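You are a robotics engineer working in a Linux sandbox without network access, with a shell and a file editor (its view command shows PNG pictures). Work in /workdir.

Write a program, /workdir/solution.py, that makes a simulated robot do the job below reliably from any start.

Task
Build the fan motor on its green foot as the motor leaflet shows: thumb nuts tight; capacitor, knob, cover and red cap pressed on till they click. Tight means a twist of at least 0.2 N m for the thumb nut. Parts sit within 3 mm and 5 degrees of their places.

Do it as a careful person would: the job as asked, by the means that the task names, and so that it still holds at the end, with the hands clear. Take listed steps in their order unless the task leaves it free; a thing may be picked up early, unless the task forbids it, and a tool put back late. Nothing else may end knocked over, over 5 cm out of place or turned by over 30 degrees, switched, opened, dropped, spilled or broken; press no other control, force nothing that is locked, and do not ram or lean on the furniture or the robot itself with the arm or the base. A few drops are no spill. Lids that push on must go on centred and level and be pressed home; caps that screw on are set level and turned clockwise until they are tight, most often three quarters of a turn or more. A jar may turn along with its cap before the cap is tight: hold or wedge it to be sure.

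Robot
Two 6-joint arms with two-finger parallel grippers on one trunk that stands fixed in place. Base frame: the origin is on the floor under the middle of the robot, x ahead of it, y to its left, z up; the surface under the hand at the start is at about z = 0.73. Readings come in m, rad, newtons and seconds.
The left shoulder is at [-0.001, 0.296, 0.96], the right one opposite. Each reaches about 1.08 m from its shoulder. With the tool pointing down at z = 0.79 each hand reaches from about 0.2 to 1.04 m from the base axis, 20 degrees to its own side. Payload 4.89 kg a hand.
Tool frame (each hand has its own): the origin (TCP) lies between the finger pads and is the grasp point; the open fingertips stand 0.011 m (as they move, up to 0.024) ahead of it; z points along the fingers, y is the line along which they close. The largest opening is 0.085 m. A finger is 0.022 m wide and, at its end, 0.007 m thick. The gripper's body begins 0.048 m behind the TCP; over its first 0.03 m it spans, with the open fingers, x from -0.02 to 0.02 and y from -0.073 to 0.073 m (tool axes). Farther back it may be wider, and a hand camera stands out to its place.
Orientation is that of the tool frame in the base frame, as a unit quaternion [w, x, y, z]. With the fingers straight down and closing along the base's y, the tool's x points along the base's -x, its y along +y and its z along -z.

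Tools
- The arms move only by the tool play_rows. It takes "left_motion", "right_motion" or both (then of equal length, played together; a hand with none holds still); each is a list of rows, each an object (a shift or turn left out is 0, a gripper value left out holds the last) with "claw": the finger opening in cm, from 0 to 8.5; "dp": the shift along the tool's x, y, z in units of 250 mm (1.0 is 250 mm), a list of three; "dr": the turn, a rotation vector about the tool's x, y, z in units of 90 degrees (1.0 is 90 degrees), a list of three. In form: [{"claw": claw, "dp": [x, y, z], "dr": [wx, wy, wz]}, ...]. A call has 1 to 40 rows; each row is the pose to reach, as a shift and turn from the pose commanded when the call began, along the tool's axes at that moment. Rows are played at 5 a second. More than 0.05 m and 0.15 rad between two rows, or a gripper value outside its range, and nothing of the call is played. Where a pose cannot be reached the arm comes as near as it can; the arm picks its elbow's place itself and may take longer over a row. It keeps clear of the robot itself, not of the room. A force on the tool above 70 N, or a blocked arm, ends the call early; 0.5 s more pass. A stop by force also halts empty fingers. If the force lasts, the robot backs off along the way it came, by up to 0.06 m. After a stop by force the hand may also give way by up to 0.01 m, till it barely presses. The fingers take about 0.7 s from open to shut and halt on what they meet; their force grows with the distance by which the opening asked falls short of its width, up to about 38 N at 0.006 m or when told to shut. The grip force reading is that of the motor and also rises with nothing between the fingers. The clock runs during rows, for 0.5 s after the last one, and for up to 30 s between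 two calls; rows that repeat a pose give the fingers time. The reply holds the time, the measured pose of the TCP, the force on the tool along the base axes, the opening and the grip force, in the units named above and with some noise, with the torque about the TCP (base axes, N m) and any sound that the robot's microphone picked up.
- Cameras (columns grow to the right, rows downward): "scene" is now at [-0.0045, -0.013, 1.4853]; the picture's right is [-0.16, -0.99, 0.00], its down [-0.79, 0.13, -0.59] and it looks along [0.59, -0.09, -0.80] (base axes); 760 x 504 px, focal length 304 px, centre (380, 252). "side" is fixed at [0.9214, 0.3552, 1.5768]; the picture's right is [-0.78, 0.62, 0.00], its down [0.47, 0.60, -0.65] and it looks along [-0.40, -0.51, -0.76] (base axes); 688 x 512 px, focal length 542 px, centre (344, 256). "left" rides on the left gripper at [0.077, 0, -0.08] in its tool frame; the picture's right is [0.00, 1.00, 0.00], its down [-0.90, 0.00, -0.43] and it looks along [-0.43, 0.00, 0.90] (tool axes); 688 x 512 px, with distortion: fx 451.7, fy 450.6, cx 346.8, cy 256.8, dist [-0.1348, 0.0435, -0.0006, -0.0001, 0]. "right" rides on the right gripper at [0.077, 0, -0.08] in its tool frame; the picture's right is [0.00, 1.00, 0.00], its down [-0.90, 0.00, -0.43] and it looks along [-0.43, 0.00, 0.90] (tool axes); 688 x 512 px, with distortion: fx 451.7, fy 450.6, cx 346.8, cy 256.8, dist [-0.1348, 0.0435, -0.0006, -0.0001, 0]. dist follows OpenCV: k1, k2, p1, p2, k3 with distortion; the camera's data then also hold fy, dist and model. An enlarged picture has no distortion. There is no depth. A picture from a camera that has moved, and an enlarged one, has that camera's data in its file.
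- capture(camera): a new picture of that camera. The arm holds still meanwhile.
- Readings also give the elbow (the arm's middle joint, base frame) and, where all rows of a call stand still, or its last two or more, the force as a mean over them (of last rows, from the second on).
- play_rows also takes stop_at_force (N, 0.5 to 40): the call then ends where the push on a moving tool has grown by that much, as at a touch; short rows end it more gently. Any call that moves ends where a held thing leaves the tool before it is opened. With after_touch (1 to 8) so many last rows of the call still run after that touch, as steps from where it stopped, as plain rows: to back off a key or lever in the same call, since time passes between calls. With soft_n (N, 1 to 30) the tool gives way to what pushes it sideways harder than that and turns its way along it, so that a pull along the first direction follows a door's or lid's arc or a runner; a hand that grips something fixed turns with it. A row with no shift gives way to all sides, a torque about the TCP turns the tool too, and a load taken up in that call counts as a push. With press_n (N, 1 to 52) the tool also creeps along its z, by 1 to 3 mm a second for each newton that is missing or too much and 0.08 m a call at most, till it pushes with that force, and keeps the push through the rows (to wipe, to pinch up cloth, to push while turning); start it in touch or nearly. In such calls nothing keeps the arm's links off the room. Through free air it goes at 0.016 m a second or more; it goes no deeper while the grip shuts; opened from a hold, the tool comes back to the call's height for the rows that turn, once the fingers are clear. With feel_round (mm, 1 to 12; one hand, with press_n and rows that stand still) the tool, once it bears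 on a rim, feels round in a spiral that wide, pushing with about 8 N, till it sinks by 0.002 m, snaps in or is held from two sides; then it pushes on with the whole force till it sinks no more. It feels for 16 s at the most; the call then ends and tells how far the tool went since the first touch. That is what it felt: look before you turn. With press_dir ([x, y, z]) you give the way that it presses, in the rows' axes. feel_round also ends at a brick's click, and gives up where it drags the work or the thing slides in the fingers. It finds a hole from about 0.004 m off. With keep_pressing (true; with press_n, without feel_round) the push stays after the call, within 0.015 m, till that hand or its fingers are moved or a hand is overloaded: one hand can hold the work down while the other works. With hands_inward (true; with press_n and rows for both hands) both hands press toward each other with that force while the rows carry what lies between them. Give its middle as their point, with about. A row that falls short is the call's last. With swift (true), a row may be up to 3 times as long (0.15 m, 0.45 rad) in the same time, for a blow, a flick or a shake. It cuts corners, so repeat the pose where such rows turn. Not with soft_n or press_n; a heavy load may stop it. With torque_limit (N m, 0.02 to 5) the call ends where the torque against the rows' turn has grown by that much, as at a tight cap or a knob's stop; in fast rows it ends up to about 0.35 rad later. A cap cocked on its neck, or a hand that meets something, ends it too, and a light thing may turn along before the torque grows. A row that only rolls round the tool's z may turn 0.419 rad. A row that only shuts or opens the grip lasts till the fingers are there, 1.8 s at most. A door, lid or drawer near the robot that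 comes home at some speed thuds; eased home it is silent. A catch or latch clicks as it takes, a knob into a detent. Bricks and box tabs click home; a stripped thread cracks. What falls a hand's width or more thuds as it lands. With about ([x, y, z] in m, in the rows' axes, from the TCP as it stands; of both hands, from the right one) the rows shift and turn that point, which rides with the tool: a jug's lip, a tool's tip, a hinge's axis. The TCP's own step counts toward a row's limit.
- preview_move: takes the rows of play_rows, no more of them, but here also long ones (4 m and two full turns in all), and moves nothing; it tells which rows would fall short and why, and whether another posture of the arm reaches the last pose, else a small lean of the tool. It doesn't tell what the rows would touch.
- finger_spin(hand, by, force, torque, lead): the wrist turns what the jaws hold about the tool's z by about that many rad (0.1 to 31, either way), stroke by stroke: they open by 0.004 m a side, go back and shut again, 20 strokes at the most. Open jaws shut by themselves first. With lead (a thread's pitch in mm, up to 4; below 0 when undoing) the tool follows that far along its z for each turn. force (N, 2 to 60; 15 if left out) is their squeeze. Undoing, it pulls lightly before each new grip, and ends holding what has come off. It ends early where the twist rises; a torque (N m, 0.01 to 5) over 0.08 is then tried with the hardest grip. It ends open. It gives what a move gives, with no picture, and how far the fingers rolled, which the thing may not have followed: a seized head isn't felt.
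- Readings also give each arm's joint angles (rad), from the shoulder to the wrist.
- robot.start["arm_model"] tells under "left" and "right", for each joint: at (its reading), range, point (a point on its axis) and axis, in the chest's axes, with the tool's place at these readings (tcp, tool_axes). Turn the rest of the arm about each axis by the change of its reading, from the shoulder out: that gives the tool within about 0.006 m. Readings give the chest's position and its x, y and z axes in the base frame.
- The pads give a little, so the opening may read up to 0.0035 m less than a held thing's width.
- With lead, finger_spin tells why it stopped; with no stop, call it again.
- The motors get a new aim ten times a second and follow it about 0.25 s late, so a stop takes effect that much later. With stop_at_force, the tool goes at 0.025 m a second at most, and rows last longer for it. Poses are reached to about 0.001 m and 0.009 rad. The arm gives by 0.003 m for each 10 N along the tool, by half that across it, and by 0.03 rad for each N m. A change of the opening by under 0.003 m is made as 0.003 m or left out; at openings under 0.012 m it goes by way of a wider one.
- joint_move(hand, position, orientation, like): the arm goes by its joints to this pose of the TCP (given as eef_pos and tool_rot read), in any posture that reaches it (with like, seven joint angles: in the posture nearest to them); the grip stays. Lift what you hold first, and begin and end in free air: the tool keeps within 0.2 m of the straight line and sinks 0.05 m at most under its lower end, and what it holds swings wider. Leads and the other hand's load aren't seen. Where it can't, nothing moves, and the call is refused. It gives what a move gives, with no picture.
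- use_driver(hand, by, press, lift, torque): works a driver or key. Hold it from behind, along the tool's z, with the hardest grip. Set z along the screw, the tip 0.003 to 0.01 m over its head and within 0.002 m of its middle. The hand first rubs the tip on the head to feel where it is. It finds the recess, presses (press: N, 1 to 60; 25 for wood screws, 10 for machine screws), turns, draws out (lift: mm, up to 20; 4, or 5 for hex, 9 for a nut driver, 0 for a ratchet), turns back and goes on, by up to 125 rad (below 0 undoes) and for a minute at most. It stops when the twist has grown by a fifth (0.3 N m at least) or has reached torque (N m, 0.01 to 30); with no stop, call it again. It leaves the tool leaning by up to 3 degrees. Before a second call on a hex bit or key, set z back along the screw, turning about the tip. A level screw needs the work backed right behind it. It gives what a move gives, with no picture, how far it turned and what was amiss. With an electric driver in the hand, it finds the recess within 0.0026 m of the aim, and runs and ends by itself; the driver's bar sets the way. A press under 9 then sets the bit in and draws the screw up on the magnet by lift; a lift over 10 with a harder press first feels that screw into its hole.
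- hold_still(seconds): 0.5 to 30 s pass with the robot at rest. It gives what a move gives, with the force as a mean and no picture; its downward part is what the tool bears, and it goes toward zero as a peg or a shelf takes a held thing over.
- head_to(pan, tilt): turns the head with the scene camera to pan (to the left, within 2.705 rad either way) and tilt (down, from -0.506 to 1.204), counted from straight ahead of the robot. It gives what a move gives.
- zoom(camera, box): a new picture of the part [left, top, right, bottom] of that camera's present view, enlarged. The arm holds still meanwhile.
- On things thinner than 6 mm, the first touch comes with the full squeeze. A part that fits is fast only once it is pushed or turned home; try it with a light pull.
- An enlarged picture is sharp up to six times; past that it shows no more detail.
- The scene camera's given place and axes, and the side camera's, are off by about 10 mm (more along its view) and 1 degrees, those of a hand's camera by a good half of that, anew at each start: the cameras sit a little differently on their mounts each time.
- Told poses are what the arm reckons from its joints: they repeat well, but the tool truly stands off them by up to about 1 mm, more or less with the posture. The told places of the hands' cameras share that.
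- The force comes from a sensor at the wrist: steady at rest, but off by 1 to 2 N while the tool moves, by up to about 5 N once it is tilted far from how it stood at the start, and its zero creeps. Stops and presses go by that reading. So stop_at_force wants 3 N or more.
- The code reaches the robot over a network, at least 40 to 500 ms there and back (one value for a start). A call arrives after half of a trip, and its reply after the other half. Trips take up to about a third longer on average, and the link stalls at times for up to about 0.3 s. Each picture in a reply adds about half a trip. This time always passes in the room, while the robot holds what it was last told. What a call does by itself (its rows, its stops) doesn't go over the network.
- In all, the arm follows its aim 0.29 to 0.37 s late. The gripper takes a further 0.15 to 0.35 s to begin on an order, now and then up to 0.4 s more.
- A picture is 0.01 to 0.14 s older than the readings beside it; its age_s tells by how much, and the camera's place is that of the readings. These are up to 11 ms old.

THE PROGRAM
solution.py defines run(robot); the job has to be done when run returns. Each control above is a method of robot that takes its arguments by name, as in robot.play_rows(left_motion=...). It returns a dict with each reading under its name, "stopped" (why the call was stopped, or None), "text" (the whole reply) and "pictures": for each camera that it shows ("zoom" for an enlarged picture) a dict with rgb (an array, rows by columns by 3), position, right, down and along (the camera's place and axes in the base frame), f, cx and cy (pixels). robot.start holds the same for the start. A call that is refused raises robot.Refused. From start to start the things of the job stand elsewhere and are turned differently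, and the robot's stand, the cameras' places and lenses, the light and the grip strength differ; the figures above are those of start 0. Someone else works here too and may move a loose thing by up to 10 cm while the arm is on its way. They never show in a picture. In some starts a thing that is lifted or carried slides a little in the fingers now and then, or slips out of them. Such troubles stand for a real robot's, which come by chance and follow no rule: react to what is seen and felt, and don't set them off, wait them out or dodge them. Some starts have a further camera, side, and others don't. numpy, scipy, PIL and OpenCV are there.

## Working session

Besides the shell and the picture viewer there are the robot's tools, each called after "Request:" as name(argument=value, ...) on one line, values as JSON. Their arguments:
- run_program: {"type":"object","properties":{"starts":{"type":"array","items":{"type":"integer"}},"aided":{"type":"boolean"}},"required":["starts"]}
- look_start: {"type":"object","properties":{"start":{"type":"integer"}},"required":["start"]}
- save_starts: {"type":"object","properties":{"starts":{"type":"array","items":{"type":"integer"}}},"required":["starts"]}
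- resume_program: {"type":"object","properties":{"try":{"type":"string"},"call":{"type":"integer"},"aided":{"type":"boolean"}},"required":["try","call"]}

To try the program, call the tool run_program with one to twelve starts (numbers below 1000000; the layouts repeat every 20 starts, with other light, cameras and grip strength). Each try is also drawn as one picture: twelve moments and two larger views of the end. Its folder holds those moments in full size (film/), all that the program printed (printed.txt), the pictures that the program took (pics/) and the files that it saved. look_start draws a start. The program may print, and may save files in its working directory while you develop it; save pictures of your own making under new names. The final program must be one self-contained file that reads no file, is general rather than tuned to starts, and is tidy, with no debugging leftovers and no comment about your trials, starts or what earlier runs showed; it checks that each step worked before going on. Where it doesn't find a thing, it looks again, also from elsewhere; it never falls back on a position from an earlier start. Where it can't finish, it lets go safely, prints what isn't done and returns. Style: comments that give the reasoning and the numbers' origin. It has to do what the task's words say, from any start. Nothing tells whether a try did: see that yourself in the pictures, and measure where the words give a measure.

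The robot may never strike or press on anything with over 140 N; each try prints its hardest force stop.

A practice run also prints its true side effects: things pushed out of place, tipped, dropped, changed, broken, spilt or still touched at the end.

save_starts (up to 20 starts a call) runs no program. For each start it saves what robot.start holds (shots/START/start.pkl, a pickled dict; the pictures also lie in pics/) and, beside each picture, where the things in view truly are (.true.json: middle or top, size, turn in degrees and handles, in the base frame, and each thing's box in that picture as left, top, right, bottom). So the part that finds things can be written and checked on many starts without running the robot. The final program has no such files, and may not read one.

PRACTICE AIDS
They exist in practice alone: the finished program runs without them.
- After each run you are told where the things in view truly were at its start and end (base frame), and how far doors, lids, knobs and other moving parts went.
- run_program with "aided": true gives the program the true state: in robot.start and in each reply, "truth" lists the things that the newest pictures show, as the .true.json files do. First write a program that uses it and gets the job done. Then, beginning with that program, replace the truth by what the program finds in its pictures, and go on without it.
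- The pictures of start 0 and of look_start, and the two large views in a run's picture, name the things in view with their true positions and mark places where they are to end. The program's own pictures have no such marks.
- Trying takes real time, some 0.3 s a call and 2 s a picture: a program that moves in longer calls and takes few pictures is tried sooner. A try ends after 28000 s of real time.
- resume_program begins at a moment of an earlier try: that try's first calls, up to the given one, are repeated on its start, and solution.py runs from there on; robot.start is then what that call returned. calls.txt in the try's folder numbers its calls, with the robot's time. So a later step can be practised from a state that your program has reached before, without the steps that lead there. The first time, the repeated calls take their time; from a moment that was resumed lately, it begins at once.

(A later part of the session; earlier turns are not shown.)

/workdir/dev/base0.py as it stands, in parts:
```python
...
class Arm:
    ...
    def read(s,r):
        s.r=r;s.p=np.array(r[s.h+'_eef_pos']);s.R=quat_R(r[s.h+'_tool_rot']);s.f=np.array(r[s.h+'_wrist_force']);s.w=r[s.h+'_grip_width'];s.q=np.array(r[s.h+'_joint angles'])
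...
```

View /workdir/pics/g_foot2.png

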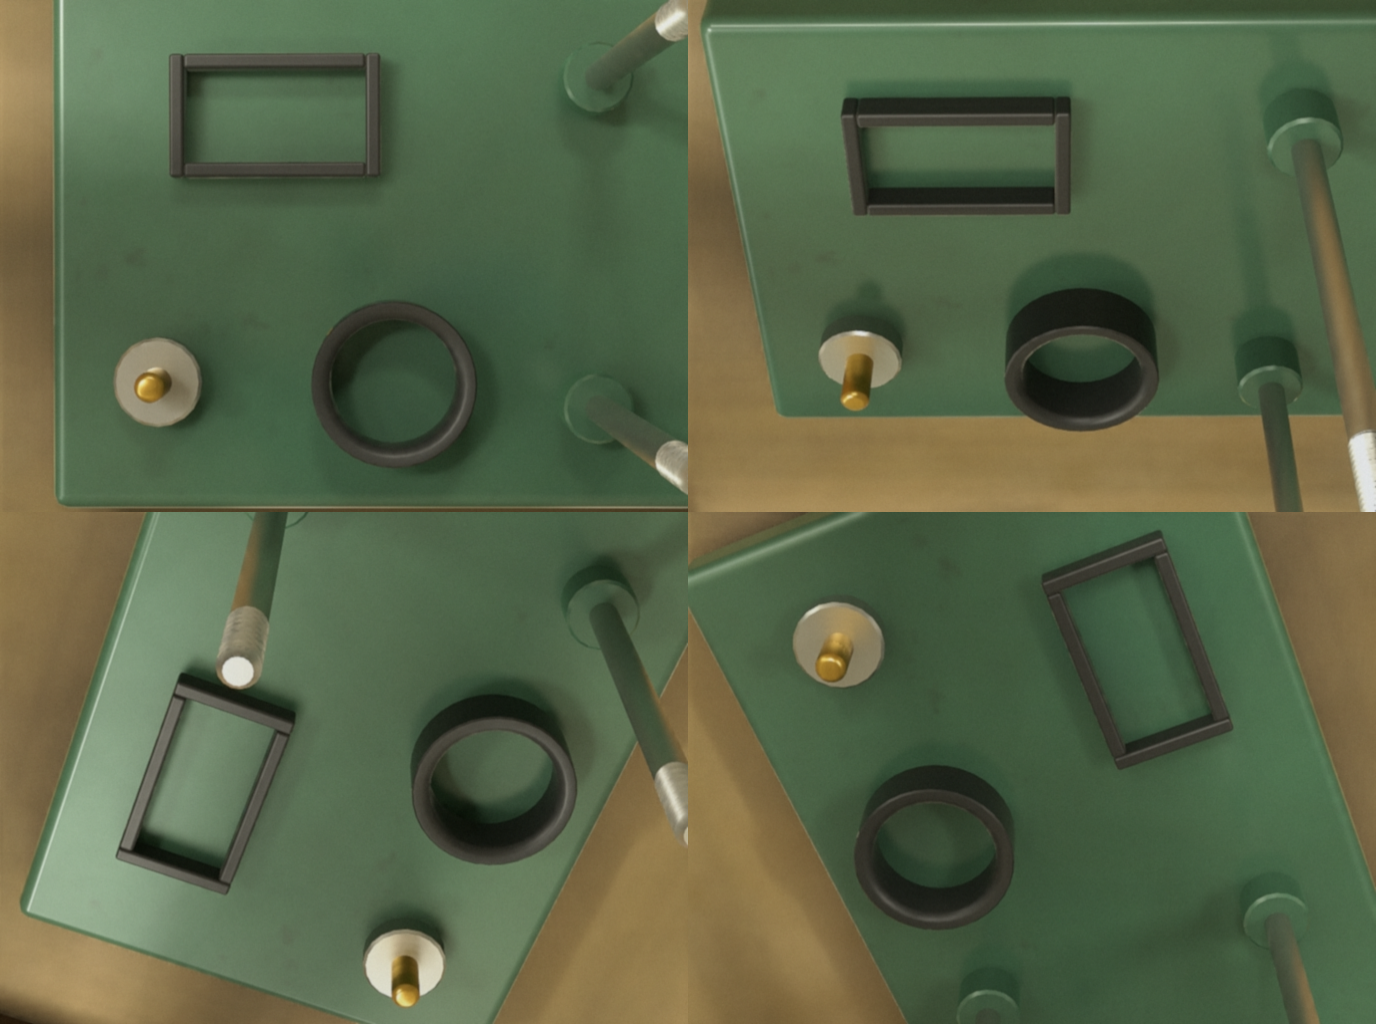

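```bash
mkdir -p /workdir/src; cd /workdir; cat > src/10_geometry.py <<'E'
import itertools
import math

import cv2
import numpy as np
from scipy.spatial.transform import Rotation

# Lengths are in mm, angles in rad and forces in N; readings are converted as they come in.
X, Y, Z = np.eye(3)
PI = math.pi


# ---------------------------------------------------------------------------------------------
# Geometry
# ---------------------------------------------------------------------------------------------

def vec(*values):
    return np.array(values, float)


def norm(v):
    return float(np.linalg.norm(v))


def unit(v):
    return v / np.maximum(np.linalg.norm(v, axis=-1, keepdims=True), 1e-12)


def rot(v):
    """The rotation matrix of a rotation vector."""
    return cv2.Rodrigues(np.asarray(v, float))[0]


def rotvec(R):
    return Rotation.from_matrix(R).as_rotvec()


def heading(angle):
    return vec(math.cos(angle), math.sin(angle), 0)


def wrap(angle, period=2 * PI):
    return (angle + period / 2) % period - period / 2


def angle_between(a, b):
    return math.atan2(norm(np.cross(a, b)), float(a @ b))


def shortest_turn(a, b):
    """The rotation vector that turns direction a into direction b by the shortest way."""
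    axis = np.cross(a, b)
    return unit(axis if norm(axis) > 1e-9 else np.cross(a, vec(1, .3, .1))) * angle_between(a, b)


class Pose:
    """A frame: its axes are the columns of R, its origin is p."""

    def __init__(self, p=(0, 0, 0), R=None):
        self.p = np.array(p, float)
        self.R = np.eye(3) if R is None else R

    def __matmul__(self, other):
        return Pose(self(other.p), self.R @ other.R)

    def __call__(self, points):
        return np.asarray(points, float) @ self.R.T + self.p

    def inv(self):
        return Pose(-self.p @ self.R, self.R.T)

    def shifted(self, by):
        return Pose(self.p + by, self.R)

    def turned(self, turn, about):
        R = rot(turn)
        return Pose(about + R @ (self.p - about), R @ self.R)

    @property
    def axis(self):
        return self.R[:, 2]

    @property
    def tilt(self):
        return angle_between(self.axis, Z)

    @property
    def yaw(self):
        """The turn about the vertical that is left when the tilt is taken out."""
        R = rot(shortest_turn(self.axis, Z)) @ self.R
        return math.atan2(R[1, 0], R[0, 0])


def upright(p, yaw=0.):
    return Pose(p, rot(Z * yaw))
E
cat > src/20_shape.py <<'E'


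# ---------------------------------------------------------------------------------------------
# Shapes: what edges a thing shows to a camera, and what it hides
# ---------------------------------------------------------------------------------------------

class Shape:
    """A thing made of upright tubes and boxes, with points along its edges.

    An edge point is [centre of the edge's rounding, tangent, the normals of the two faces that
    meet there, radius of the rounding, length of edge that it stands for]. A wall point is
    [point on a tube's axis, radius, length]; where its outline lies depends on the view.
    """

    def __init__(self, spacing=1.5):
        self.spacing = spacing
        self.edges, self.walls = np.zeros((0, 14)), np.zeros((0, 5))
        self.tubes, self.boxes = np.zeros((0, 6)), np.zeros((0, 7))

    def _edge(self, centre, tangent, face1, face2, rounding, length):
        columns = np.broadcast_arrays(centre, tangent, face1, face2)
        tail = np.tile([rounding, length], (len(centre), 1))
        self.edges = np.vstack([self.edges, np.hstack(columns + (tail,))])

    def circle(self, r, z, at=(0, 0), out=0, up=1, rounding=0., trust=1.):
        """A rim whose faces look outward/inward and up/down; with one of them 0, a painted line."""
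        n = max(12, round(2 * PI * r / self.spacing))
        a = (np.arange(n) + .5) * 2 * PI / n
        radial = np.stack([np.cos(a), np.sin(a), 0 * a], 1)
        centre = vec(*at, z - up * rounding) + radial * (r - out * rounding)
        self._edge(centre, np.cross(Z, radial), radial * out if out else Z * up,
                   Z * up if up else radial * out, rounding, trust * 2 * PI * r / n)
        return self

    def line(self, a, b, face1, face2, rounding=0., trust=1.):
        n = max(2, round(norm(b - a) / self.spacing))
        centre = a + np.outer((np.arange(n) + .5) / n, b - a)
        self._edge(centre, unit(b - a), face1, face2, rounding, trust * norm(b - a) / n)
        return self

    def tube(self, r, z0, z1, bore=0., at=(0, 0), top=.4, bottom=.4, mouth=.4, trust=1.):
        """top, bottom and mouth are the roundings of its rims; None where it has no rim there."""
        self.tubes = np.vstack([self.tubes, [*at, bore, r, z0, z1]])
        for z, up, rounding in ((z1, 1, top), (z0, -1, bottom)):
            if rounding is not None:
                self.circle(r, z, at, 1, up, rounding, trust)
                if bore and mouth is not None:
                    self.circle(bore, z, at, -1, up, mouth, trust)
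        z0, z1 = z0 + (bottom or 0), z1 - (top or 0)
        if z1 - z0 > 1:
            n = max(1, round((z1 - z0) / self.spacing))
            rows = [[*at, z0 + (i + .5) * (z1 - z0) / n, r, trust * (z1 - z0) / n] for i in range(n)]
            self.walls = np.vstack([self.walls, rows])
        return self

    def box(self, length, width, z0, z1, at=(0, 0), yaw=0., rounding=.4, trust=1., along=(0, 1, 2)):
        """along names the axes of the box whose edges count."""
        half, centre = vec(length, width, z1 - z0) / 2, vec(*at, (z0 + z1) / 2)
        self.boxes = np.vstack([self.boxes, [*centre, *half, yaw]])
        axes, inner = rot(Z * yaw).T, half - rounding
        for i in along:
            j, k = (i + 1) % 3, (i + 2) % 3
            for sj, sk in itertools.product((-1, 1), repeat=2):
                middle = centre + sj * inner[j] * axes[j] + sk * inner[k] * axes[k]
                self.line(middle - inner[i] * axes[i], middle + inner[i] * axes[i],
                          sj * axes[j], sk * axes[k], rounding, trust)
        return self

    def outline(self, eye, every=1):
        """Points, tangents and weights of the edges that face an eye given in the shape's frame."""
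        e = self.edges[::every]
        sight = unit(eye - e[:, :3])
        a, b = np.sum(e[:, 6:9] * sight, 1), np.sum(e[:, 9:12] * sight, 1)
        crease = np.minimum(a, b) > 0
        normal = unit(np.where(crease[:, None], e[:, 6:9] + e[:, 9:12],
                               abs(b)[:, None] * e[:, 6:9] + abs(a)[:, None] * e[:, 9:12]))
        # Between two lit faces a rounding shows anywhere on its width, or not at all.
        weight = e[:, 13] * np.where(crease, 1 / (1 + (e[:, 12] / .5) ** 2), 1)
        keep = (np.maximum(a, b) > .05) & ~(crease & (e[:, 12] > 1.3))
        points, tangents = [(e[:, :3] + e[:, 12:13] * normal)[keep]], [e[keep, 3:6]]
        weights = [weight[keep]]
        w = self.walls[::every]
        toward = (eye - w[:, :3]) * [1, 1, 0]
        cosine = w[:, 3:4] / np.maximum(np.linalg.norm(toward, axis=1, keepdims=True), 1e-9)
        keep = cosine[:, 0] < .9
        w, toward, cosine = w[keep], unit(toward[keep]), cosine[keep]
        for side in (-1, 1):
            normal = toward * cosine + side * np.cross(Z, toward) * np.sqrt(1 - cosine ** 2)
            points.append(w[:, :3] + w[:, 3:4] * normal)
            tangents.append(np.tile(Z, (len(w), 1)))
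            weights.append(w[:, 4])
        return np.vstack(points), np.vstack(tangents), np.concatenate(weights) * every

    def hides(self, points, eye, shrink):
        """Which points the shape, made smaller all round by shrink, hides from the eye."""
        ray = eye - points + 1e-9
        hidden = np.zeros(len(points), bool)
        if len(self.tubes):
            cx, cy, bore, r, z0, z1 = self.tubes.T[:, :, None]
            px, py = points[:, 0] - cx, points[:, 1] - cy
            a = ray[:, 0] ** 2 + ray[:, 1] ** 2
            b, c = px * ray[:, 0] + py * ray[:, 1], px ** 2 + py ** 2
            root = np.sqrt(np.maximum(b * b - a * (c - (r - shrink) ** 2), 0))
            low, high = (z0 + shrink - points[:, 2]) / ray[:, 2], (z1 - shrink - points[:, 2]) / ray[:, 2]
            t0 = np.maximum(np.maximum((-b - root) / a, np.minimum(low, high)), 0)
            t1 = np.minimum(np.minimum((-b + root) / a, np.maximum(low, high)), 1)
            widest = np.maximum(a * t0 ** 2 + 2 * b * t0, a * t1 ** 2 + 2 * b * t1) + c
            hidden |= np.any((t1 > t0) & (widest > np.where(bore > 0, (bore + shrink) ** 2, -1)), 0)
        for box in self.boxes:
            R = rot(Z * box[6])
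            p, d = (points - box[:3]) @ R, ray @ R + 1e-9
            low, high = (shrink - box[3:6] - p) / d, (box[3:6] - shrink - p) / d
            hidden |= (np.minimum(np.maximum(low, high).min(1), 1)
                       > np.maximum(np.minimum(low, high).max(1), 0))
        return hidden
E
cat > src/40_vision.py <<'E'


# ---------------------------------------------------------------------------------------------
# Pictures, and fitting shapes to them
# ---------------------------------------------------------------------------------------------

class View:
    """An undistorted picture, its camera's frame (right, down, along) and what stands in the way."""

    def __init__(self, rgb, camera, f, centre, blockers=()):
        self.rgb, self.camera, self.f, self.centre = rgb, camera, f, np.array(centre, float)
        self.blockers = list(blockers)
        self.size = vec(rgb.shape[1], rgb.shape[0])
        self._slopes = {}

    def project(self, points):
        """Pixels and depths of points."""
        local = self.camera.inv()(points)
        depth = np.maximum(local[..., 2], 1)
        return local[..., :2] / depth[..., None] * self.f + self.centre, depth

    def ray(self, pixel):
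        return self.camera.R @ vec(*(np.asarray(pixel) - self.centre) / self.f, 1)

    def locate(self, pixel, z):
        ray = self.ray(pixel)
        return self.camera.p + ray * (z - self.camera.p[2]) / ray[2]

    def inside(self, pixels, margin=3):
        return np.all((pixels > margin) & (pixels < self.size - 1 - margin), -1)

    def slopes(self, level):
        """Colour slopes of the picture halved level times, in units of a just clear edge."""
        if level not in self._slopes:
            image = self.rgb.astype(np.float32)
            for _ in range(level):
                image = cv2.pyrDown(image)
            image = cv2.GaussianBlur(image, (0, 0), .8 if level == 0 else .5)
            gx, gy = (cv2.Sobel(image, cv2.CV_32F, *d, scale=1 / 8) for d in ((1, 0), (0, 1)))
            grain = np.median(np.sqrt(np.sum(gx[::3, ::3] ** 2 + gy[::3, ::3] ** 2, 2)))
            clear = np.float32(1.5 + 2 * grain)
            self._slopes[level] = gx / clear, gy / clear
        return self._slopes[level]

    def edges(self, shape, pose, blockers=(), every=1):
        """The visible edge points of a shape: places, pixels, normals in the picture, depths, weights."""
        eye = pose.inv()(self.camera.p)
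        points, tangents, weights = shape.outline(eye, every)
        keep = ~shape.hides(points, eye, .3)
        points, tangents, weights = pose(points[keep]), tangents[keep] @ pose.R.T, weights[keep]
        pixels, depth = self.project(points)
        step = self.project(points + .1 * tangents)[0] - pixels
        # An edge that runs toward the camera shows only part of its length.
        weights = weights * np.minimum(np.linalg.norm(step, axis=1) * depth / self.f / .1, 1)
        keep = self.inside(pixels) & (depth > 20)
        for other, where in [*self.blockers, *blockers]:
            back = where.inv()
            keep[keep] = ~other.hides(back(points[keep]), back(self.camera.p), -.2)
        normals = unit(step[:, ::-1] * [1, -1])
        return points[keep], pixels[keep], normals[keep], depth[keep], weights[keep]

    def response(self, level, pixels, normals):
        """At pixels (n, k, 2): the colour slope across edges, and how much it looks like such an edge."""
        at = (pixels / 2 ** level).astype(np.float32)
        gx, gy = (cv2.remap(g, at, None, cv2.INTER_LINEAR) for g in self.slopes(level))
        nx, ny = normals.astype(np.float32).T[:, :, None, None]
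        across = np.einsum('nkc,nkc->nk', *[gx * nx + gy * ny] * 2)
        total = np.einsum('nkc,nkc->nk', gx, gx) + np.einsum('nkc,nkc->nk', gy, gy) + 1e-6
        return np.sqrt(across), across / (across + 1) * (across / total) ** 4

    def match(self, shape, pose, reach, blockers=(), every=1):
        """Looks up to reach mm to both sides of each edge point for the edge in the picture.

        Gives the points, the directions in space in which they should move, how far, the
        weights of the points and the quality of what was found (0 to 1).
        """
        points, pixels, normals, depth, weights = self.edges(shape, pose, blockers, every)
        if len(points) < 4:
            return None
        span = max(reach * self.f / np.median(depth), 2.)
        level = int(np.clip(math.log2(span / 3.5), 0, 4))
        offsets = np.linspace(-1.15, 1.15, 21) * span
        slope, quality = self.response(level, pixels[:, None] + offsets[:, None] * normals[:, None], normals)
        peak = (slope[:, 1:-1] >= slope[:, :-2]) & (slope[:, 1:-1] > slope[:, 2:])
        merit = peak * (quality * slope ** .4 * np.exp(-1.5 * (offsets / span) ** 2))[:, 1:-1]
        row, best = np.arange(len(points)), merit.argmax(1) + 1
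        left, middle, right = slope[row, best - 1], slope[row, best], slope[row, best + 1]
        between = np.clip((left - right) / 2 / np.minimum(left - 2 * middle + right, -1e-6), -.5, .5)
        miss = (offsets[best] + between * (offsets[1] - offsets[0])) * depth / self.f
        slant = np.sum(normals * (pixels - self.centre), 1) / self.f
        directions = np.column_stack([normals, -slant]) @ self.camera.R.T
        return points, directions, miss, weights, quality[row, best] * peak[row, best - 1]


def stiffness(shift, turn, frame=None):
    """The weight of a belief about a pose, from its spreads along and about the frame's axes."""
    R = np.eye(3) if frame is None else frame
    weight = np.zeros((6, 6))
    for block, spread in ((slice(0, 3), shift), (slice(3, 6), turn)):
        weight[block, block] = R @ np.diag(np.ones(3) / np.square(spread)) @ R.T
    return weight


# Edges stand about 0.15 mm off the model (facets, light on roundings), alike over some 8 mm.
EDGE_WEIGHT = 1 / (8 * .15 ** 2)


def robust_solve(J, miss, weight, reach, prior, pull):
    """Least squares for J @ step = miss that ignores stray edges; prior ties step to pull."""
    step = np.zeros(J.shape[1])
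    for width in (1., .6, .4, .3):
        w = weight / (1 + ((miss - J @ step) / max(width * reach, .15)) ** 2) ** 2
        # A coarse stage knows less than a fine one.
        w = w * EDGE_WEIGHT / max(1., reach) ** 2
        step = np.linalg.solve((J.T * w) @ J + prior, (J.T * w) @ miss + prior @ pull)
    return step


def fit(shape, pose, views, prior, reaches, blockers=(), anchor=None, pivot=(0, 0, 0), every=1):
    """Moves the pose till the shape's edges lie on those of the views.

    prior (see stiffness) ties the shape's point pivot and its axes to the pose anchor.
    """
    anchor = anchor or pose
    for reach in reaches:
        found = [m for m in (v.match(shape, pose, reach, blockers, every) for v in views) if m]
        if not found:
            break
        points, directions, miss, weights, quality = (np.concatenate(c) for c in zip(*found))
        centre = pose(pivot)
        J = np.hstack([directions, np.cross(points - centre, directions)])
        pull = np.concatenate([anchor(pivot) - centre, rotvec(anchor.R @ pose.R.T)])
        step = robust_solve(J, miss, weights * quality, reach, prior, pull)
        pose = pose.turned(step[3:], centre).shifted(step[:3])
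    return pose


def support(shape, pose, views, blockers=(), reach=.6):
    """The share of the shape's visible edges that the views show where the pose puts them."""
    shown, length = 0., 0.
    for view in views:
        found = view.match(shape, pose, reach, blockers)
        if found:
            _, _, miss, weights, quality = found
            tolerance = max(.7 * reach, 1.2 * norm(pose.p - view.camera.p) / view.f)
            shown += np.sum(weights * quality * np.exp(-(miss / tolerance) ** 2))
            length += np.sum(weights)
    # A few mm of edge match anything.
    return shown / (length + 10)
E
cat > dev/vtools.py <<'E'
import sys,pickle,glob,json,os,time
def load_src(*names):
    g={}
    for f in sorted(glob.glob('/workdir/src/*.py')):
        if not names or any(os.path.basename(f).startswith(n) for n in names):
            exec(compile(open(f).read(),f,'exec'),g)
    return g
def draw(view,items,blockers=(),scale=1):
    import cv2,numpy as np
    im=cv2.resize(view.rgb,None,fx=scale,fy=scale,interpolation=cv2.INTER_CUBIC) if scale!=1 else view.rgb.copy()
    cols=[(0,255,0),(255,0,255),(0,255,255),(255,0,0),(0,0,255)]
    for k,(sh,po) in enumerate(items):
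        _,px,_,_,w=view.edges(sh,po,blockers)
        for u,v in (px+.5)*scale-.5: cv2.circle(im,(int(round(u*8)),int(round(v*8))),7,cols[k%5],-1,cv2.LINE_AA,3)
    return im
def sheet(ims,name,cols=2,size=None):
    import cv2,numpy as np
    size=size or (ims[0].shape[1],ims[0].shape[0])
    ims=[cv2.resize(i,size,interpolation=cv2.INTER_AREA) for i in ims]
    while len(ims)%cols: ims.append(ims[0]*0)
    cv2.imwrite('/workdir/pics/'+name+'.png',np.vstack([np.hstack(ims[i:i+cols]) for i in range(0,len(ims),cols)])[...,::-1])
E
cat > dev/geofit.py <<'E'
from vtools import *
globals().update(load_src('10','20','40'))
np.set_printoptions(precision=2,suppress=True,linewidth=170)
D=pickle.load(open('/workdir/dev/geo0.pkl','rb'))
def told(p):
    R=np.column_stack([p['right'],p['down'],p['along']]);u,_,vt=np.linalg.svd(R)
    return Pose(p['position']*1000,u@vt)
def mkview(p,corr=None):
    v=View(p['rgb'],told(p)@(corr or Pose()),p['f'],(p['cx']-.5,p['cy']-.5));v.told=told(p);return v
def bundle(build,par,pose,views,corr,reaches,free_cam=True,fix=(),sig=None,pose_prior=None,per_view=0.5,fixed_base=False):
    """joint fit of shape params, pose, camera correction, per-view shifts"""
    names=[k for k in par if k not in fix];par=dict(par);par0=dict(par);nv=len(views);off=np.zeros((nv,3));pose0=pose
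    for reach in reaches:
        sh=build(**par);alts=[build(**{**par,k:par[k]+1e-4}) for k in names]
        Js=[];ms=[];ws=[]
        for i,v in enumerate(views):
            v.camera=(v.told@corr).shifted(off[i])
            m=v.match(sh,pose,reach)
            if m is None: continue
            P,dirs,miss,w,q=m
            eye=pose.inv()(v.camera.p);A=sh.outline(eye)[0];Aw=pose(A)
            from scipy.spatial import cKDTree
            idx=cKDTree(Aw).query(P)[1]
            Jp=[]
            for a in alts:
                B=a.outline(eye)[0]
                if B.shape!=A.shape: B=B[cKDTree(B).query(A)[1]];B=np.where(np.linalg.norm(B-A,axis=1,keepdims=True)>1e-2,A,B)
                Jp.append(np.sum(((B-A)[idx]@pose.R.T)*dirs,1)/1e-4)
            Jo=np.hstack([dirs,np.cross(P-pose.p,dirs)])
            Jc=-np.hstack([dirs@v.camera.R,np.cross(P-v.camera.p,dirs)@v.camera.R])
            Jv=np.zeros((len(P),3*nv));Jv[:,3*i:3*i+3]=-dirs
            Js.append(np.hstack([Jo,Jc,Jv,np.array(Jp).T.reshape(len(P),-1)]));ms.append(miss);ws.append(w*q)
        J=np.vstack(Js);miss=np.concatenate(ms);w=np.concatenate(ws)
        s=np.r_[pose_prior if pose_prior is not None else [30,30,30,.3,.3,.3],[6]*3+[.02]*3 if free_cam else [1e-5]*6,[per_view]*3*nv,[1.5]*len(names)]
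        pull=np.r_[pose0.p-pose.p,rotvec(pose0.R@pose.R.T),(-corr.p if free_cam else [0]*3),(-rotvec(corr.R) if free_cam else [0]*3),-off.ravel(),[(par0[k]-par[k])*.3 for k in names]]
        st=robust_solve(J,miss,w,min(reach,1e9),np.diag(1/s**2),pull)
        pose=pose.turned(st[3:6],pose.p).shifted(st[:3]);corr=corr@Pose(st[6:9],rot(st[9:12]));off+=st[12:12+3*nv].reshape(-1,3)
        for k,d in zip(names,st[12+3*nv:]): par[k]+=d
    for i,v in enumerate(views): v.camera=(v.told@corr).shifted(off[i])
    r=miss-J@st
    print('rms %.3f'%np.sqrt(np.sum(w*r*r)/w.sum()),'support %.2f'%support(build(**par),pose,views),'pose',pose.p,np.degrees(rotvec(pose.R)),'maxoff %.2f'%abs(off).max())
    print('  ',', '.join(f'{k}={par[k]:.2f}' for k in par))
    return par,pose,corr,off
def foot(L=200,W=110,cy=-45,H=12,s=33.23,sr=3,sh=112,br=7,bh=20,rx=28,ry=-75,rr=16,ri=12.5,rh=24,px=28,py=-123,pr=9,ph=18,kr=3,kh=31,fx=-26,fy=-99,fl=43,fw=25,ft=3,fh=19):
    S=Shape(2.).box(W,L,0,H,(0,cy),rounding=1.)
    for a,b in itertools.product((-1,1),repeat=2):
        S.tube(br,H,bh,at=(a*s,b*s),bottom=0).tube(sr,bh,sh,at=(a*s,b*s),top=1.2,bottom=None)
    S.tube(rr,H,rh,ri,(rx,ry),bottom=0,mouth=.8).tube(pr,H,ph,at=(px,py),bottom=0).tube(kr,ph,kh,at=(px,py),top=1.,bottom=0)
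    for a in(-1,1):
        S.box(ft,fl-2*ft,H,fh,(fx+a*(fw-ft)/2,fy),along=(1,)).box(fw,ft,H,fh,(fx,fy+a*(fl-ft)/2))
    return S
import inspect
def defaults(f): return {k:float(v.default) for k,v in inspect.signature(f).parameters.items()}
if __name__=='__main__':
    V=[mkview(p) for p in D['foot']]
    pose=upright((565,-48,730),-.0)
    sheet([draw(v,[(foot(),pose)]) for v in V[:2]],'t')
E
cd dev; python3 geofit.py
```

```text
(no output)
```

View /workdir/pics/t.png

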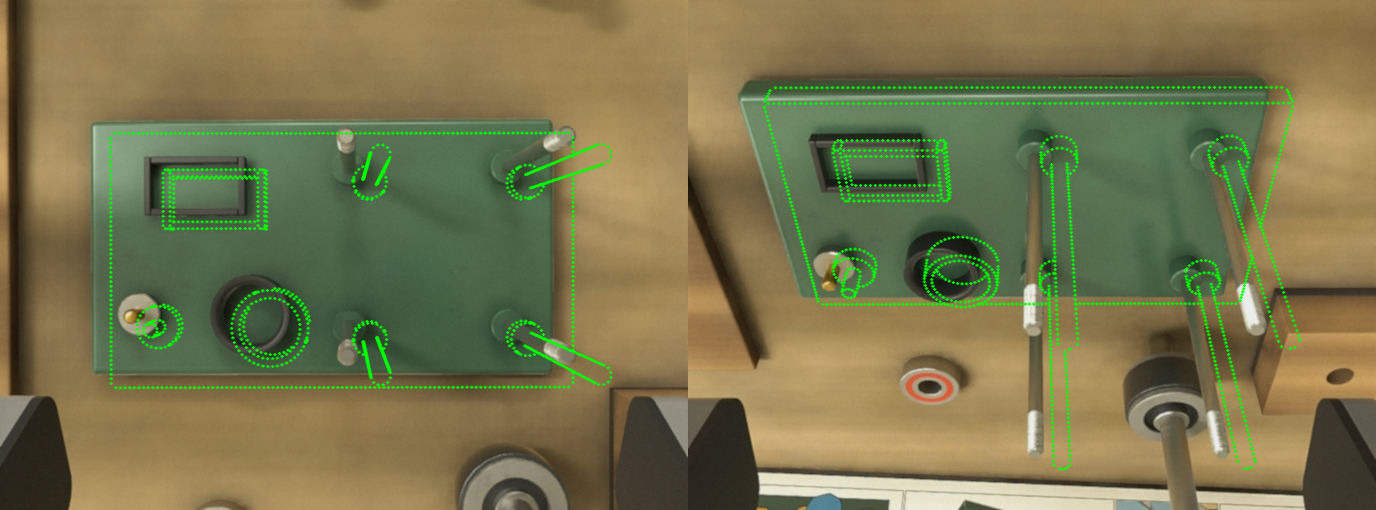

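```bash
cd /workdir/dev; cat > t1.py <<'E'
from geofit import *
V=[mkview(p) for k in('foot','foot1','foot2') for p in D[k]]
pose=upright((559,-57,730),-.0);par=defaults(foot)
pp=[30,30,1e-3,1e-5,1e-5,.3]
t=time.time()
_,pose,corr,off=bundle(foot,par,pose,V[:6],Pose(),[8,6,5,4,3],fix=list(par),pose_prior=pp,per_view=.3)
par,pose,corr,off=bundle(foot,par,pose,V,corr,[4,3,3,2,2,1.5,1,1,.7,.5,.5],pose_prior=pp,per_view=.3)
print(corr.p,np.degrees(rotvec(corr.R)),off.T,time.time()-t)
sheet([draw(v,[(foot(**par),pose)]) for v in (V[1],V[7],V[11],V[12])],'t')
cL=corr
V=[mkview(p) for p in D['footR']]
_,poseR,corr,off=bundle(foot,par,pose,V,Pose(),[8,6,5,4,3,2,1.5,1,.7,.5],fix=list(par),pose_prior=[30,30,30,1e-5,1e-5,.3],per_view=.3)
print(corr.p,np.degrees(rotvec(corr.R)),off.T)
pickle.dump(((cL.p,cL.R),(corr.p,corr.R)),open('corr0.pkl','wb'))
E
python3 t1.py
```

```text
rms 0.862 support 0.47 pose [560.89 -59.16 730.  ] [ 0.   -0.    0.07] maxoff 0.58
   L=200.00, W=110.00, cy=-45.00, H=12.00, s=33.23, sr=3.00, sh=112.00, br=7.00, bh=20.00, rx=28.00, ry=-75.00, rr=16.00, ri=12.50, rh=24.00, px=28.00, py=-123.00, pr=9.00, ph=18.00, kr=3.00, kh=31.00, fx=-26.00, fy=-99.00, fl=43.00, fw=25.00, ft=3.00, fh=19.00
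rms 0.249 support 0.64 pose [560.99 -59.57 730.  ] [ 0.   -0.    0.05] maxoff 0.51
   L=196.50, W=107.19, cy=-44.27, H=16.25, s=32.92, sr=2.77, sh=112.16, br=6.81, bh=25.17, rx=27.70, ry=-73.78, rr=16.35, ri=12.80, rh=28.26, px=27.74, py=-121.68, pr=8.76, ph=21.64, kr=2.86, kh=34.14, fx=-26.35, fy=-97.71, fl=42.64, fw=24.85, ft=2.72, fh=22.43
[ 2.41  1.59 -0.29] [-0.09 -0.86  0.1 ] [[-0.51  0.16  0.03  0.3   0.01 -0.14 -0.48  0.31  0.14 -0.07 -0.44  0.32  0.14  0.23]
 [ 0.07  0.   -0.07 -0.05  0.09 -0.29 -0.25  0.01  0.18 -0.06  0.21 -0.03  0.21 -0.03]
 [ 0.31  0.38 -0.19  0.06  0.1  -0.11 -0.04  0.23 -0.07 -0.11 -0.36  0.37  0.13  0.17]] 4.550861835479736
rms 0.299 support 0.63 pose [560.72 -59.94 726.76] [ 0.  -0.   0.3] maxoff 0.77
   L=196.50, W=107.19, cy=-44.27, H=16.25, s=32.92, sr=2.77, sh=112.16, br=6.81, bh=25.17, rx=27.70, ry=-73.78, rr=16.35, ri=12.80, rh=28.26, px=27.74, py=-121.68, pr=8.76, ph=21.64, kr=2.86, kh=34.14, fx=-26.35, fy=-97.71, fl=42.64, fw=24.85, ft=2.72, fh=22.43
[3.32 2.43 2.82] [-0.21  0.35  0.48] [[-0.65 -0.77  0.53  0.49  0.2   0.2 ]
 [ 0.07  0.07 -0.26  0.06  0.37 -0.32]
 [-0.56  0.34  0.05  0.02  0.17 -0.03]]
```

View /workdir/pics/t.png

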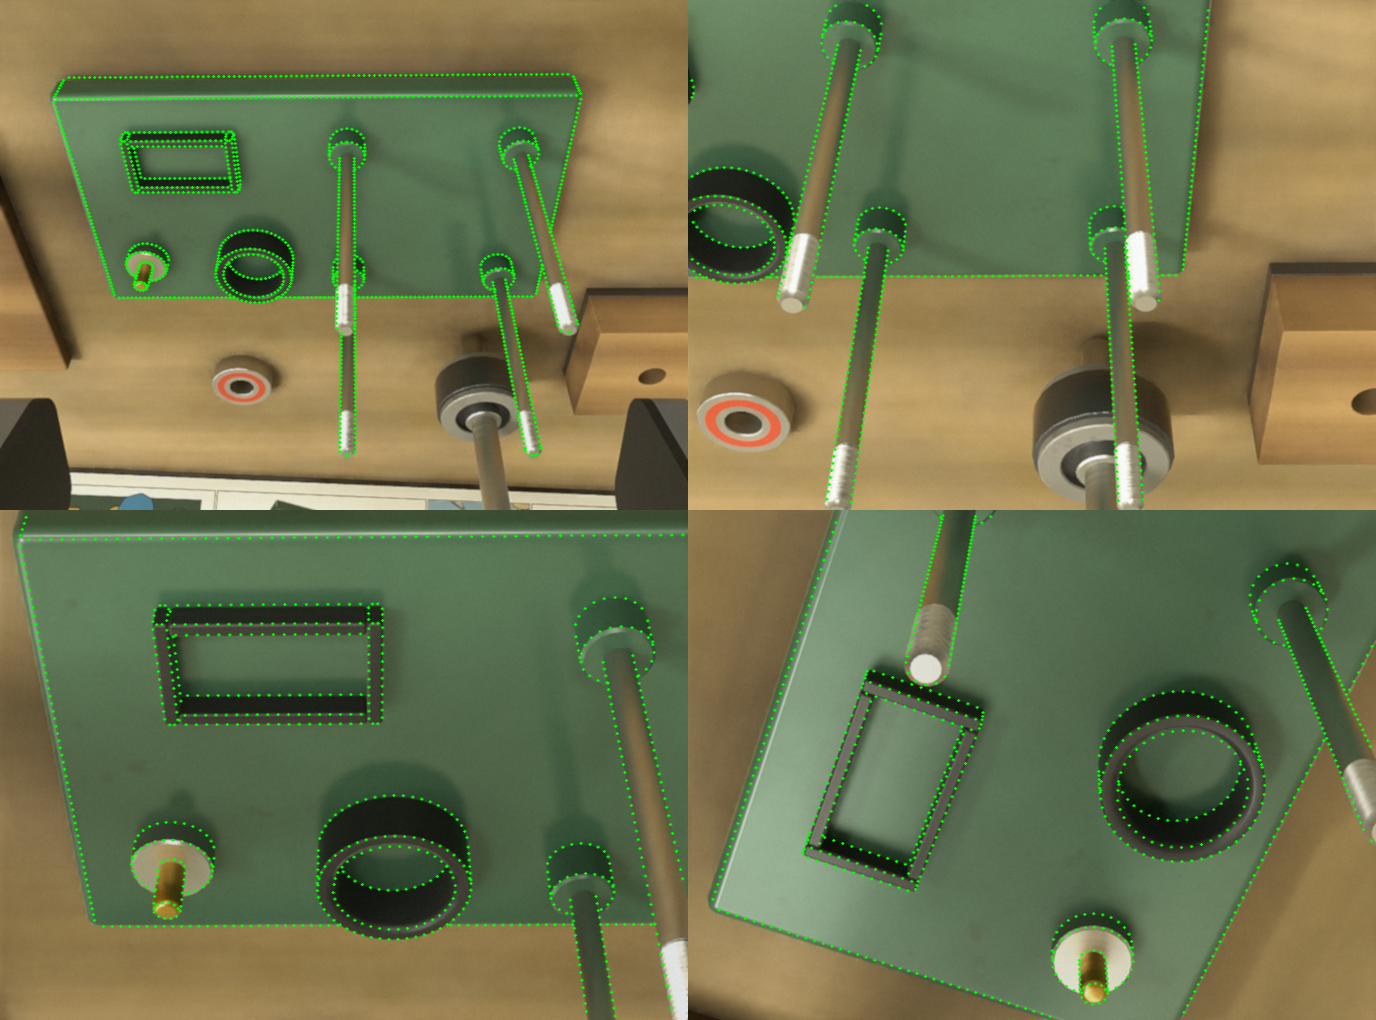

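```bash
cd /workdir/dev; cat > multi.py <<'E'
from geofit import *
from scipy.spatial import cKDTree
class Ob:
    def __init__(s,name,build,pose,views,fix=(),pp=None,**over):
        s.name=name;s.build=build;s.par={**defaults(build),**over};s.par0=dict(s.par);s.pose=s.pose0=pose;s.views=views
        s.names=[] if fix=='all' else [k for k in s.par if k not in fix];s.pp=pp or [30,30,1e-3,1e-5,1e-5,.3];s.off=np.zeros((len(views),3));s.blockers=[]
def multi(obs,corr,reaches,free_cam=True,per_view=.3,shape=True,show=True):
    for reach in reaches:
        blocks=[]
        for o in obs:
            names=o.names if shape else [];nv=len(o.views);pose=o.pose
            sh=o.build(**o.par);alts=[o.build(**{**o.par,k:o.par[k]+1e-4}) for k in names];Js=[];Jc=[];ms=[];ws=[]
            for i,v in enumerate(o.views):
                v.camera=(v.told@corr).shifted(o.off[i]);m=v.match(sh,pose,reach,o.blockers)
                if m is None: continue
                P,dirs,miss,w,q=m
                eye=pose.inv()(v.camera.p);A=sh.outline(eye)[0];idx=cKDTree(pose(A)).query(P)[1];Jp=[]
                for a in alts:
                    B=a.outline(eye)[0]
                    if B.shape!=A.shape: B=B[cKDTree(B).query(A)[1]]
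                    B=np.where(np.linalg.norm(B-A,axis=1,keepdims=True)>1e-3,A,B)
                    Jp.append(np.sum(((B-A)[idx]@pose.R.T)*dirs,1)/1e-4)
                Jv=np.zeros((len(P),3*nv));Jv[:,3*i:3*i+3]=-dirs
                Js.append(np.hstack([dirs,np.cross(P-pose.p,dirs),Jv,np.array(Jp).T.reshape(len(P),-1)]))
                Jc.append(-np.hstack([dirs@v.camera.R,np.cross(P-v.camera.p,dirs)@v.camera.R]));ms.append(miss);ws.append(w*q)
            s=np.r_[o.pp,[per_view]*3*nv,[1.5]*len(names)]
            pull=np.r_[o.pose0.p-pose.p,rotvec(o.pose0.R@pose.R.T),-o.off.ravel(),[(o.par0[k]-o.par[k])*.3 for k in names]]
            blocks.append((np.vstack(Js),np.vstack(Jc),np.concatenate(ms),np.concatenate(ws),s,pull,names))
        from scipy.linalg import block_diag
        J=np.hstack([np.vstack([b[1] for b in blocks]),block_diag(*[b[0] for b in blocks])])
        miss=np.concatenate([b[2] for b in blocks]);w=np.concatenate([b[3] for b in blocks])
        s=np.concatenate([[6]*3+[.02]*3 if free_cam else [1e-6]*6]+[b[4] for b in blocks])
        pull=np.concatenate([np.r_[-corr.p,-rotvec(corr.R)]*free_cam]+[b[5] for b in blocks])
        st=robust_solve(J,miss,w,reach,np.diag(1/s**2),pull);corr=corr@Pose(st[:3],rot(st[3:6]));k=6
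        for o,b in zip(obs,blocks):
            d=st[k:k+len(b[4])];k+=len(d);nv=len(o.views)
            o.pose=o.pose.turned(d[3:6],o.pose.p).shifted(d[:3]);o.off+=d[6:6+3*nv].reshape(-1,3)
            for n,x in zip(b[6],d[6+3*nv:]): o.par[n]+=x
    for o in obs:
        for i,v in enumerate(o.views): v.camera=(v.told@corr).shifted(o.off[i])
        if show: print(o.name,'sup %.2f'%support(o.build(**o.par),o.pose,o.views),o.pose.p,'yaw %.1f'%np.degrees(o.pose.yaw),'off %.2f'%abs(o.off).max(),', '.join(f'{k}={x:.2f}' for k,x in o.par.items()))
    if show: print('corr',corr.p,np.degrees(rotvec(corr.R)))
    return corr
C4=[heading(PI/4+k*PI/2) for k in range(4)]
def black(R=42,ri=39,H=24,e=47,er=7,eb=3.6,hr=20,hb=16.3,hh=10,fl=3,hole=7,sw=10,sh=3):
    S=Shape().tube(R,0,H,ri).tube(hr,fl,hh,hb,mouth=.8,bottom=None).tube(hr,0,fl,hole,top=.2)
    for k,d in enumerate(C4): S.tube(er,0,H,eb,d[:2]*e).box(20,sw,0,sh,d[:2]*29.5,PI/4+k*PI/2,along=(0,))
    return S
def stator(R=40,ri=22,z0=9,z1=33,e=47,er=7,eb=3.6,co=37,ci=24,H=42):
    S=Shape().tube(R,z0,z1,ri).tube(co,z1-3,H,ci,top=6,mouth=6,bottom=None).tube(co,0,z0+3,ci,top=None,mouth=6,bottom=6)
    for k,d in enumerate(C4): S.tube(er,z0,z1,eb,d[:2]*e)
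    return S
def silver(R=42,ri=39,H=32,e=47,er=7,eb=3.6,hr=20.3,hz=22,br=12.7,bb=7,bh=42,sw=10):
    S=Shape().tube(R,0,H,ri).tube(hr,hz,H,7,mouth=None).tube(br,H,bh,bb,bottom=None)
    for k,d in enumerate(C4): S.tube(er,0,H,eb,d[:2]*e).box(19,sw,H-3,H,d[:2]*29.5,PI/4+k*PI/2,along=(0,))
    return S
def fan(r=13,b=6.2,H=20): return Shape(1.).tube(r,0,H,b,bottom=None)
def rotor(s=6,H=125,R=21,z0=20,z1=42,er=19.5,eb=12,ez=45,cr=8,cz=50):
    return Shape().tube(s,cz,H,top=1.5,bottom=None).tube(s,0,z0,top=None,bottom=1.).tube(R,z0,z1).tube(er,z1,ez,eb,bottom=None).tube(cr,z1,cz,bottom=None)
def block(L=60,W=60,H=30,h=6.5,z0=3): return Shape().box(L,W,z0,H).circle(h,H,out=-1)
def bearing(r=16,b=6.2,H=10,a=13.3,c=9.5): return Shape(1.).tube(r,0,H,b).circle(a,H).circle(c,H)
def nut(r=12.4,b=3.2,H=14,z=4): return Shape(1.).tube(r,z,H,b)
def ring(r=10,b=6.2,H=10): return Shape(1.).tube(r,0,H,b)
def terminal(L=36,W=18,H=15.5,sx=12,sy=4.5,sr=2.6):
    S=Shape(1.).box(L,W,0,H,rounding=.6)
    for a in(-1,0,1):
        for b in(-1,1): S.circle(sr,H+.3,(a*sx,b*sy))
    return S
def cap(r=11,H=13,ro=2.5): return Shape(1.).tube(r,0,H,top=ro)
def knob(r=12.3,H=18,ro=2.5): return Shape(1.).tube(r,0,H,top=ro)
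def capac(r=12,H=52,a=24,b=40,ro=1.5): return Shape(1.).tube(r,0,H,top=ro,bottom=ro).circle(r,a,out=1,up=0).circle(r,b,out=1,up=0)
def cover(L=50,W=32,H=22,ro=2.): return Shape(1.).box(L,W,0,H,rounding=ro)
E
cat > t2.py <<'E'
from multi import *
vs=lambda *ks:[mkview(p) for k in ks for p in D[k]]
rad=np.radians
cL,cR=[Pose(*c) for c in pickle.load(open('corr0.pkl','rb'))]
obs=[Ob('black',black,upright((391,2,730),rad(-116)),vs('black end shield'),fix=('R','H')),
Ob('stator',stator,upright((425,189,730),rad(-97)),vs('wound stator')),
Ob('silver',silver,upright((531,122,730),rad(-5)),vs('silver end shield'),fix=('R','bh')),
Ob('fan',fan,upright((664,177,730)),vs('fan wheel'),fix=('H',)),
Ob('rotor',rotor,upright((662,-29,730)),vs('rotor'),fix=('H',)),
Ob('block',block,upright((645,52,730)),vs('block')),
Ob('foot',foot,upright((561,-59.5,730)),vs('foot','foot1','foot2'),H=14,bh=23,rh=26,ph=20,kh=33,fh=20.5,rr=16.6,ri=13)]
c=multi(obs,cL,[5,4,3],shape=False,free_cam=False,show=False,per_view=.1)
c=multi(obs,c,[3,3,2,2,1.5,1.5,1,1,.7,.7,.5,.5,.5])
sheet([draw(v,[(o.build(**o.par),o.pose)]) for o in obs[:3]+obs[4:6] for v in (o.views[0],o.views[-1] if o.name=='rotor' else o.views[1])][:9],'t',3,(560,417))
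pickle.dump({o.name:(o.par,o.pose.p,o.pose.R) for o in obs},open('parL.pkl','wb'))
E
python3 t2.py
```

```text
black sup 0.69 [392.12   1.97 730.  ] yaw -116.5 off 0.53 R=42.00, ri=38.60, H=24.00, e=46.79, er=7.19, eb=3.57, hr=20.45, hb=17.43, hh=10.08, fl=5.40, hole=7.07, sw=9.89, sh=4.99
stator sup 0.66 [425.76 189.53 730.  ] yaw -96.6 off 0.28 R=40.63, ri=22.83, z0=11.50, z1=29.53, e=46.96, er=7.11, eb=3.65, co=36.88, ci=24.28, H=42.18
silver sup 0.76 [531.6  122.25 730.  ] yaw -4.7 off 0.44 R=42.00, ri=38.54, H=31.92, e=46.81, er=7.18, eb=3.50, hr=20.56, hz=21.09, br=12.91, bb=6.89, bh=42.00, sw=10.07
fan sup 0.79 [664.73 180.38 730.  ] yaw 0.0 off 0.35 r=13.04, b=6.10, H=20.00
rotor sup 0.76 [662.86 -28.29 730.  ] yaw -0.0 off 0.22 s=5.87, H=125.00, R=21.76, z0=28.03, z1=44.78, er=20.04, eb=12.97, ez=48.33, cr=8.58, cz=50.58
block sup 0.86 [655.83  55.58 730.  ] yaw -0.0 off 0.28 L=64.18, W=64.11, H=29.55, h=6.52, z0=-0.29
foot sup 0.64 [561.   -59.35 730.  ] yaw 0.0 off 0.49 L=197.99, W=108.04, cy=-44.58, H=15.42, s=33.16, sr=2.79, sh=113.13, br=6.83, bh=24.45, rx=27.89, ry=-74.32, rr=16.46, ri=12.91, rh=27.59, px=27.95, py=-122.55, pr=8.83, ph=20.89, kr=2.89, kh=33.42, fx=-26.59, fy=-98.40, fl=42.90, fw=24.94, ft=2.67, fh=21.80
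corr [ 2.53  2.11 -2.08] [ 0.04 -0.88  0.14]
```

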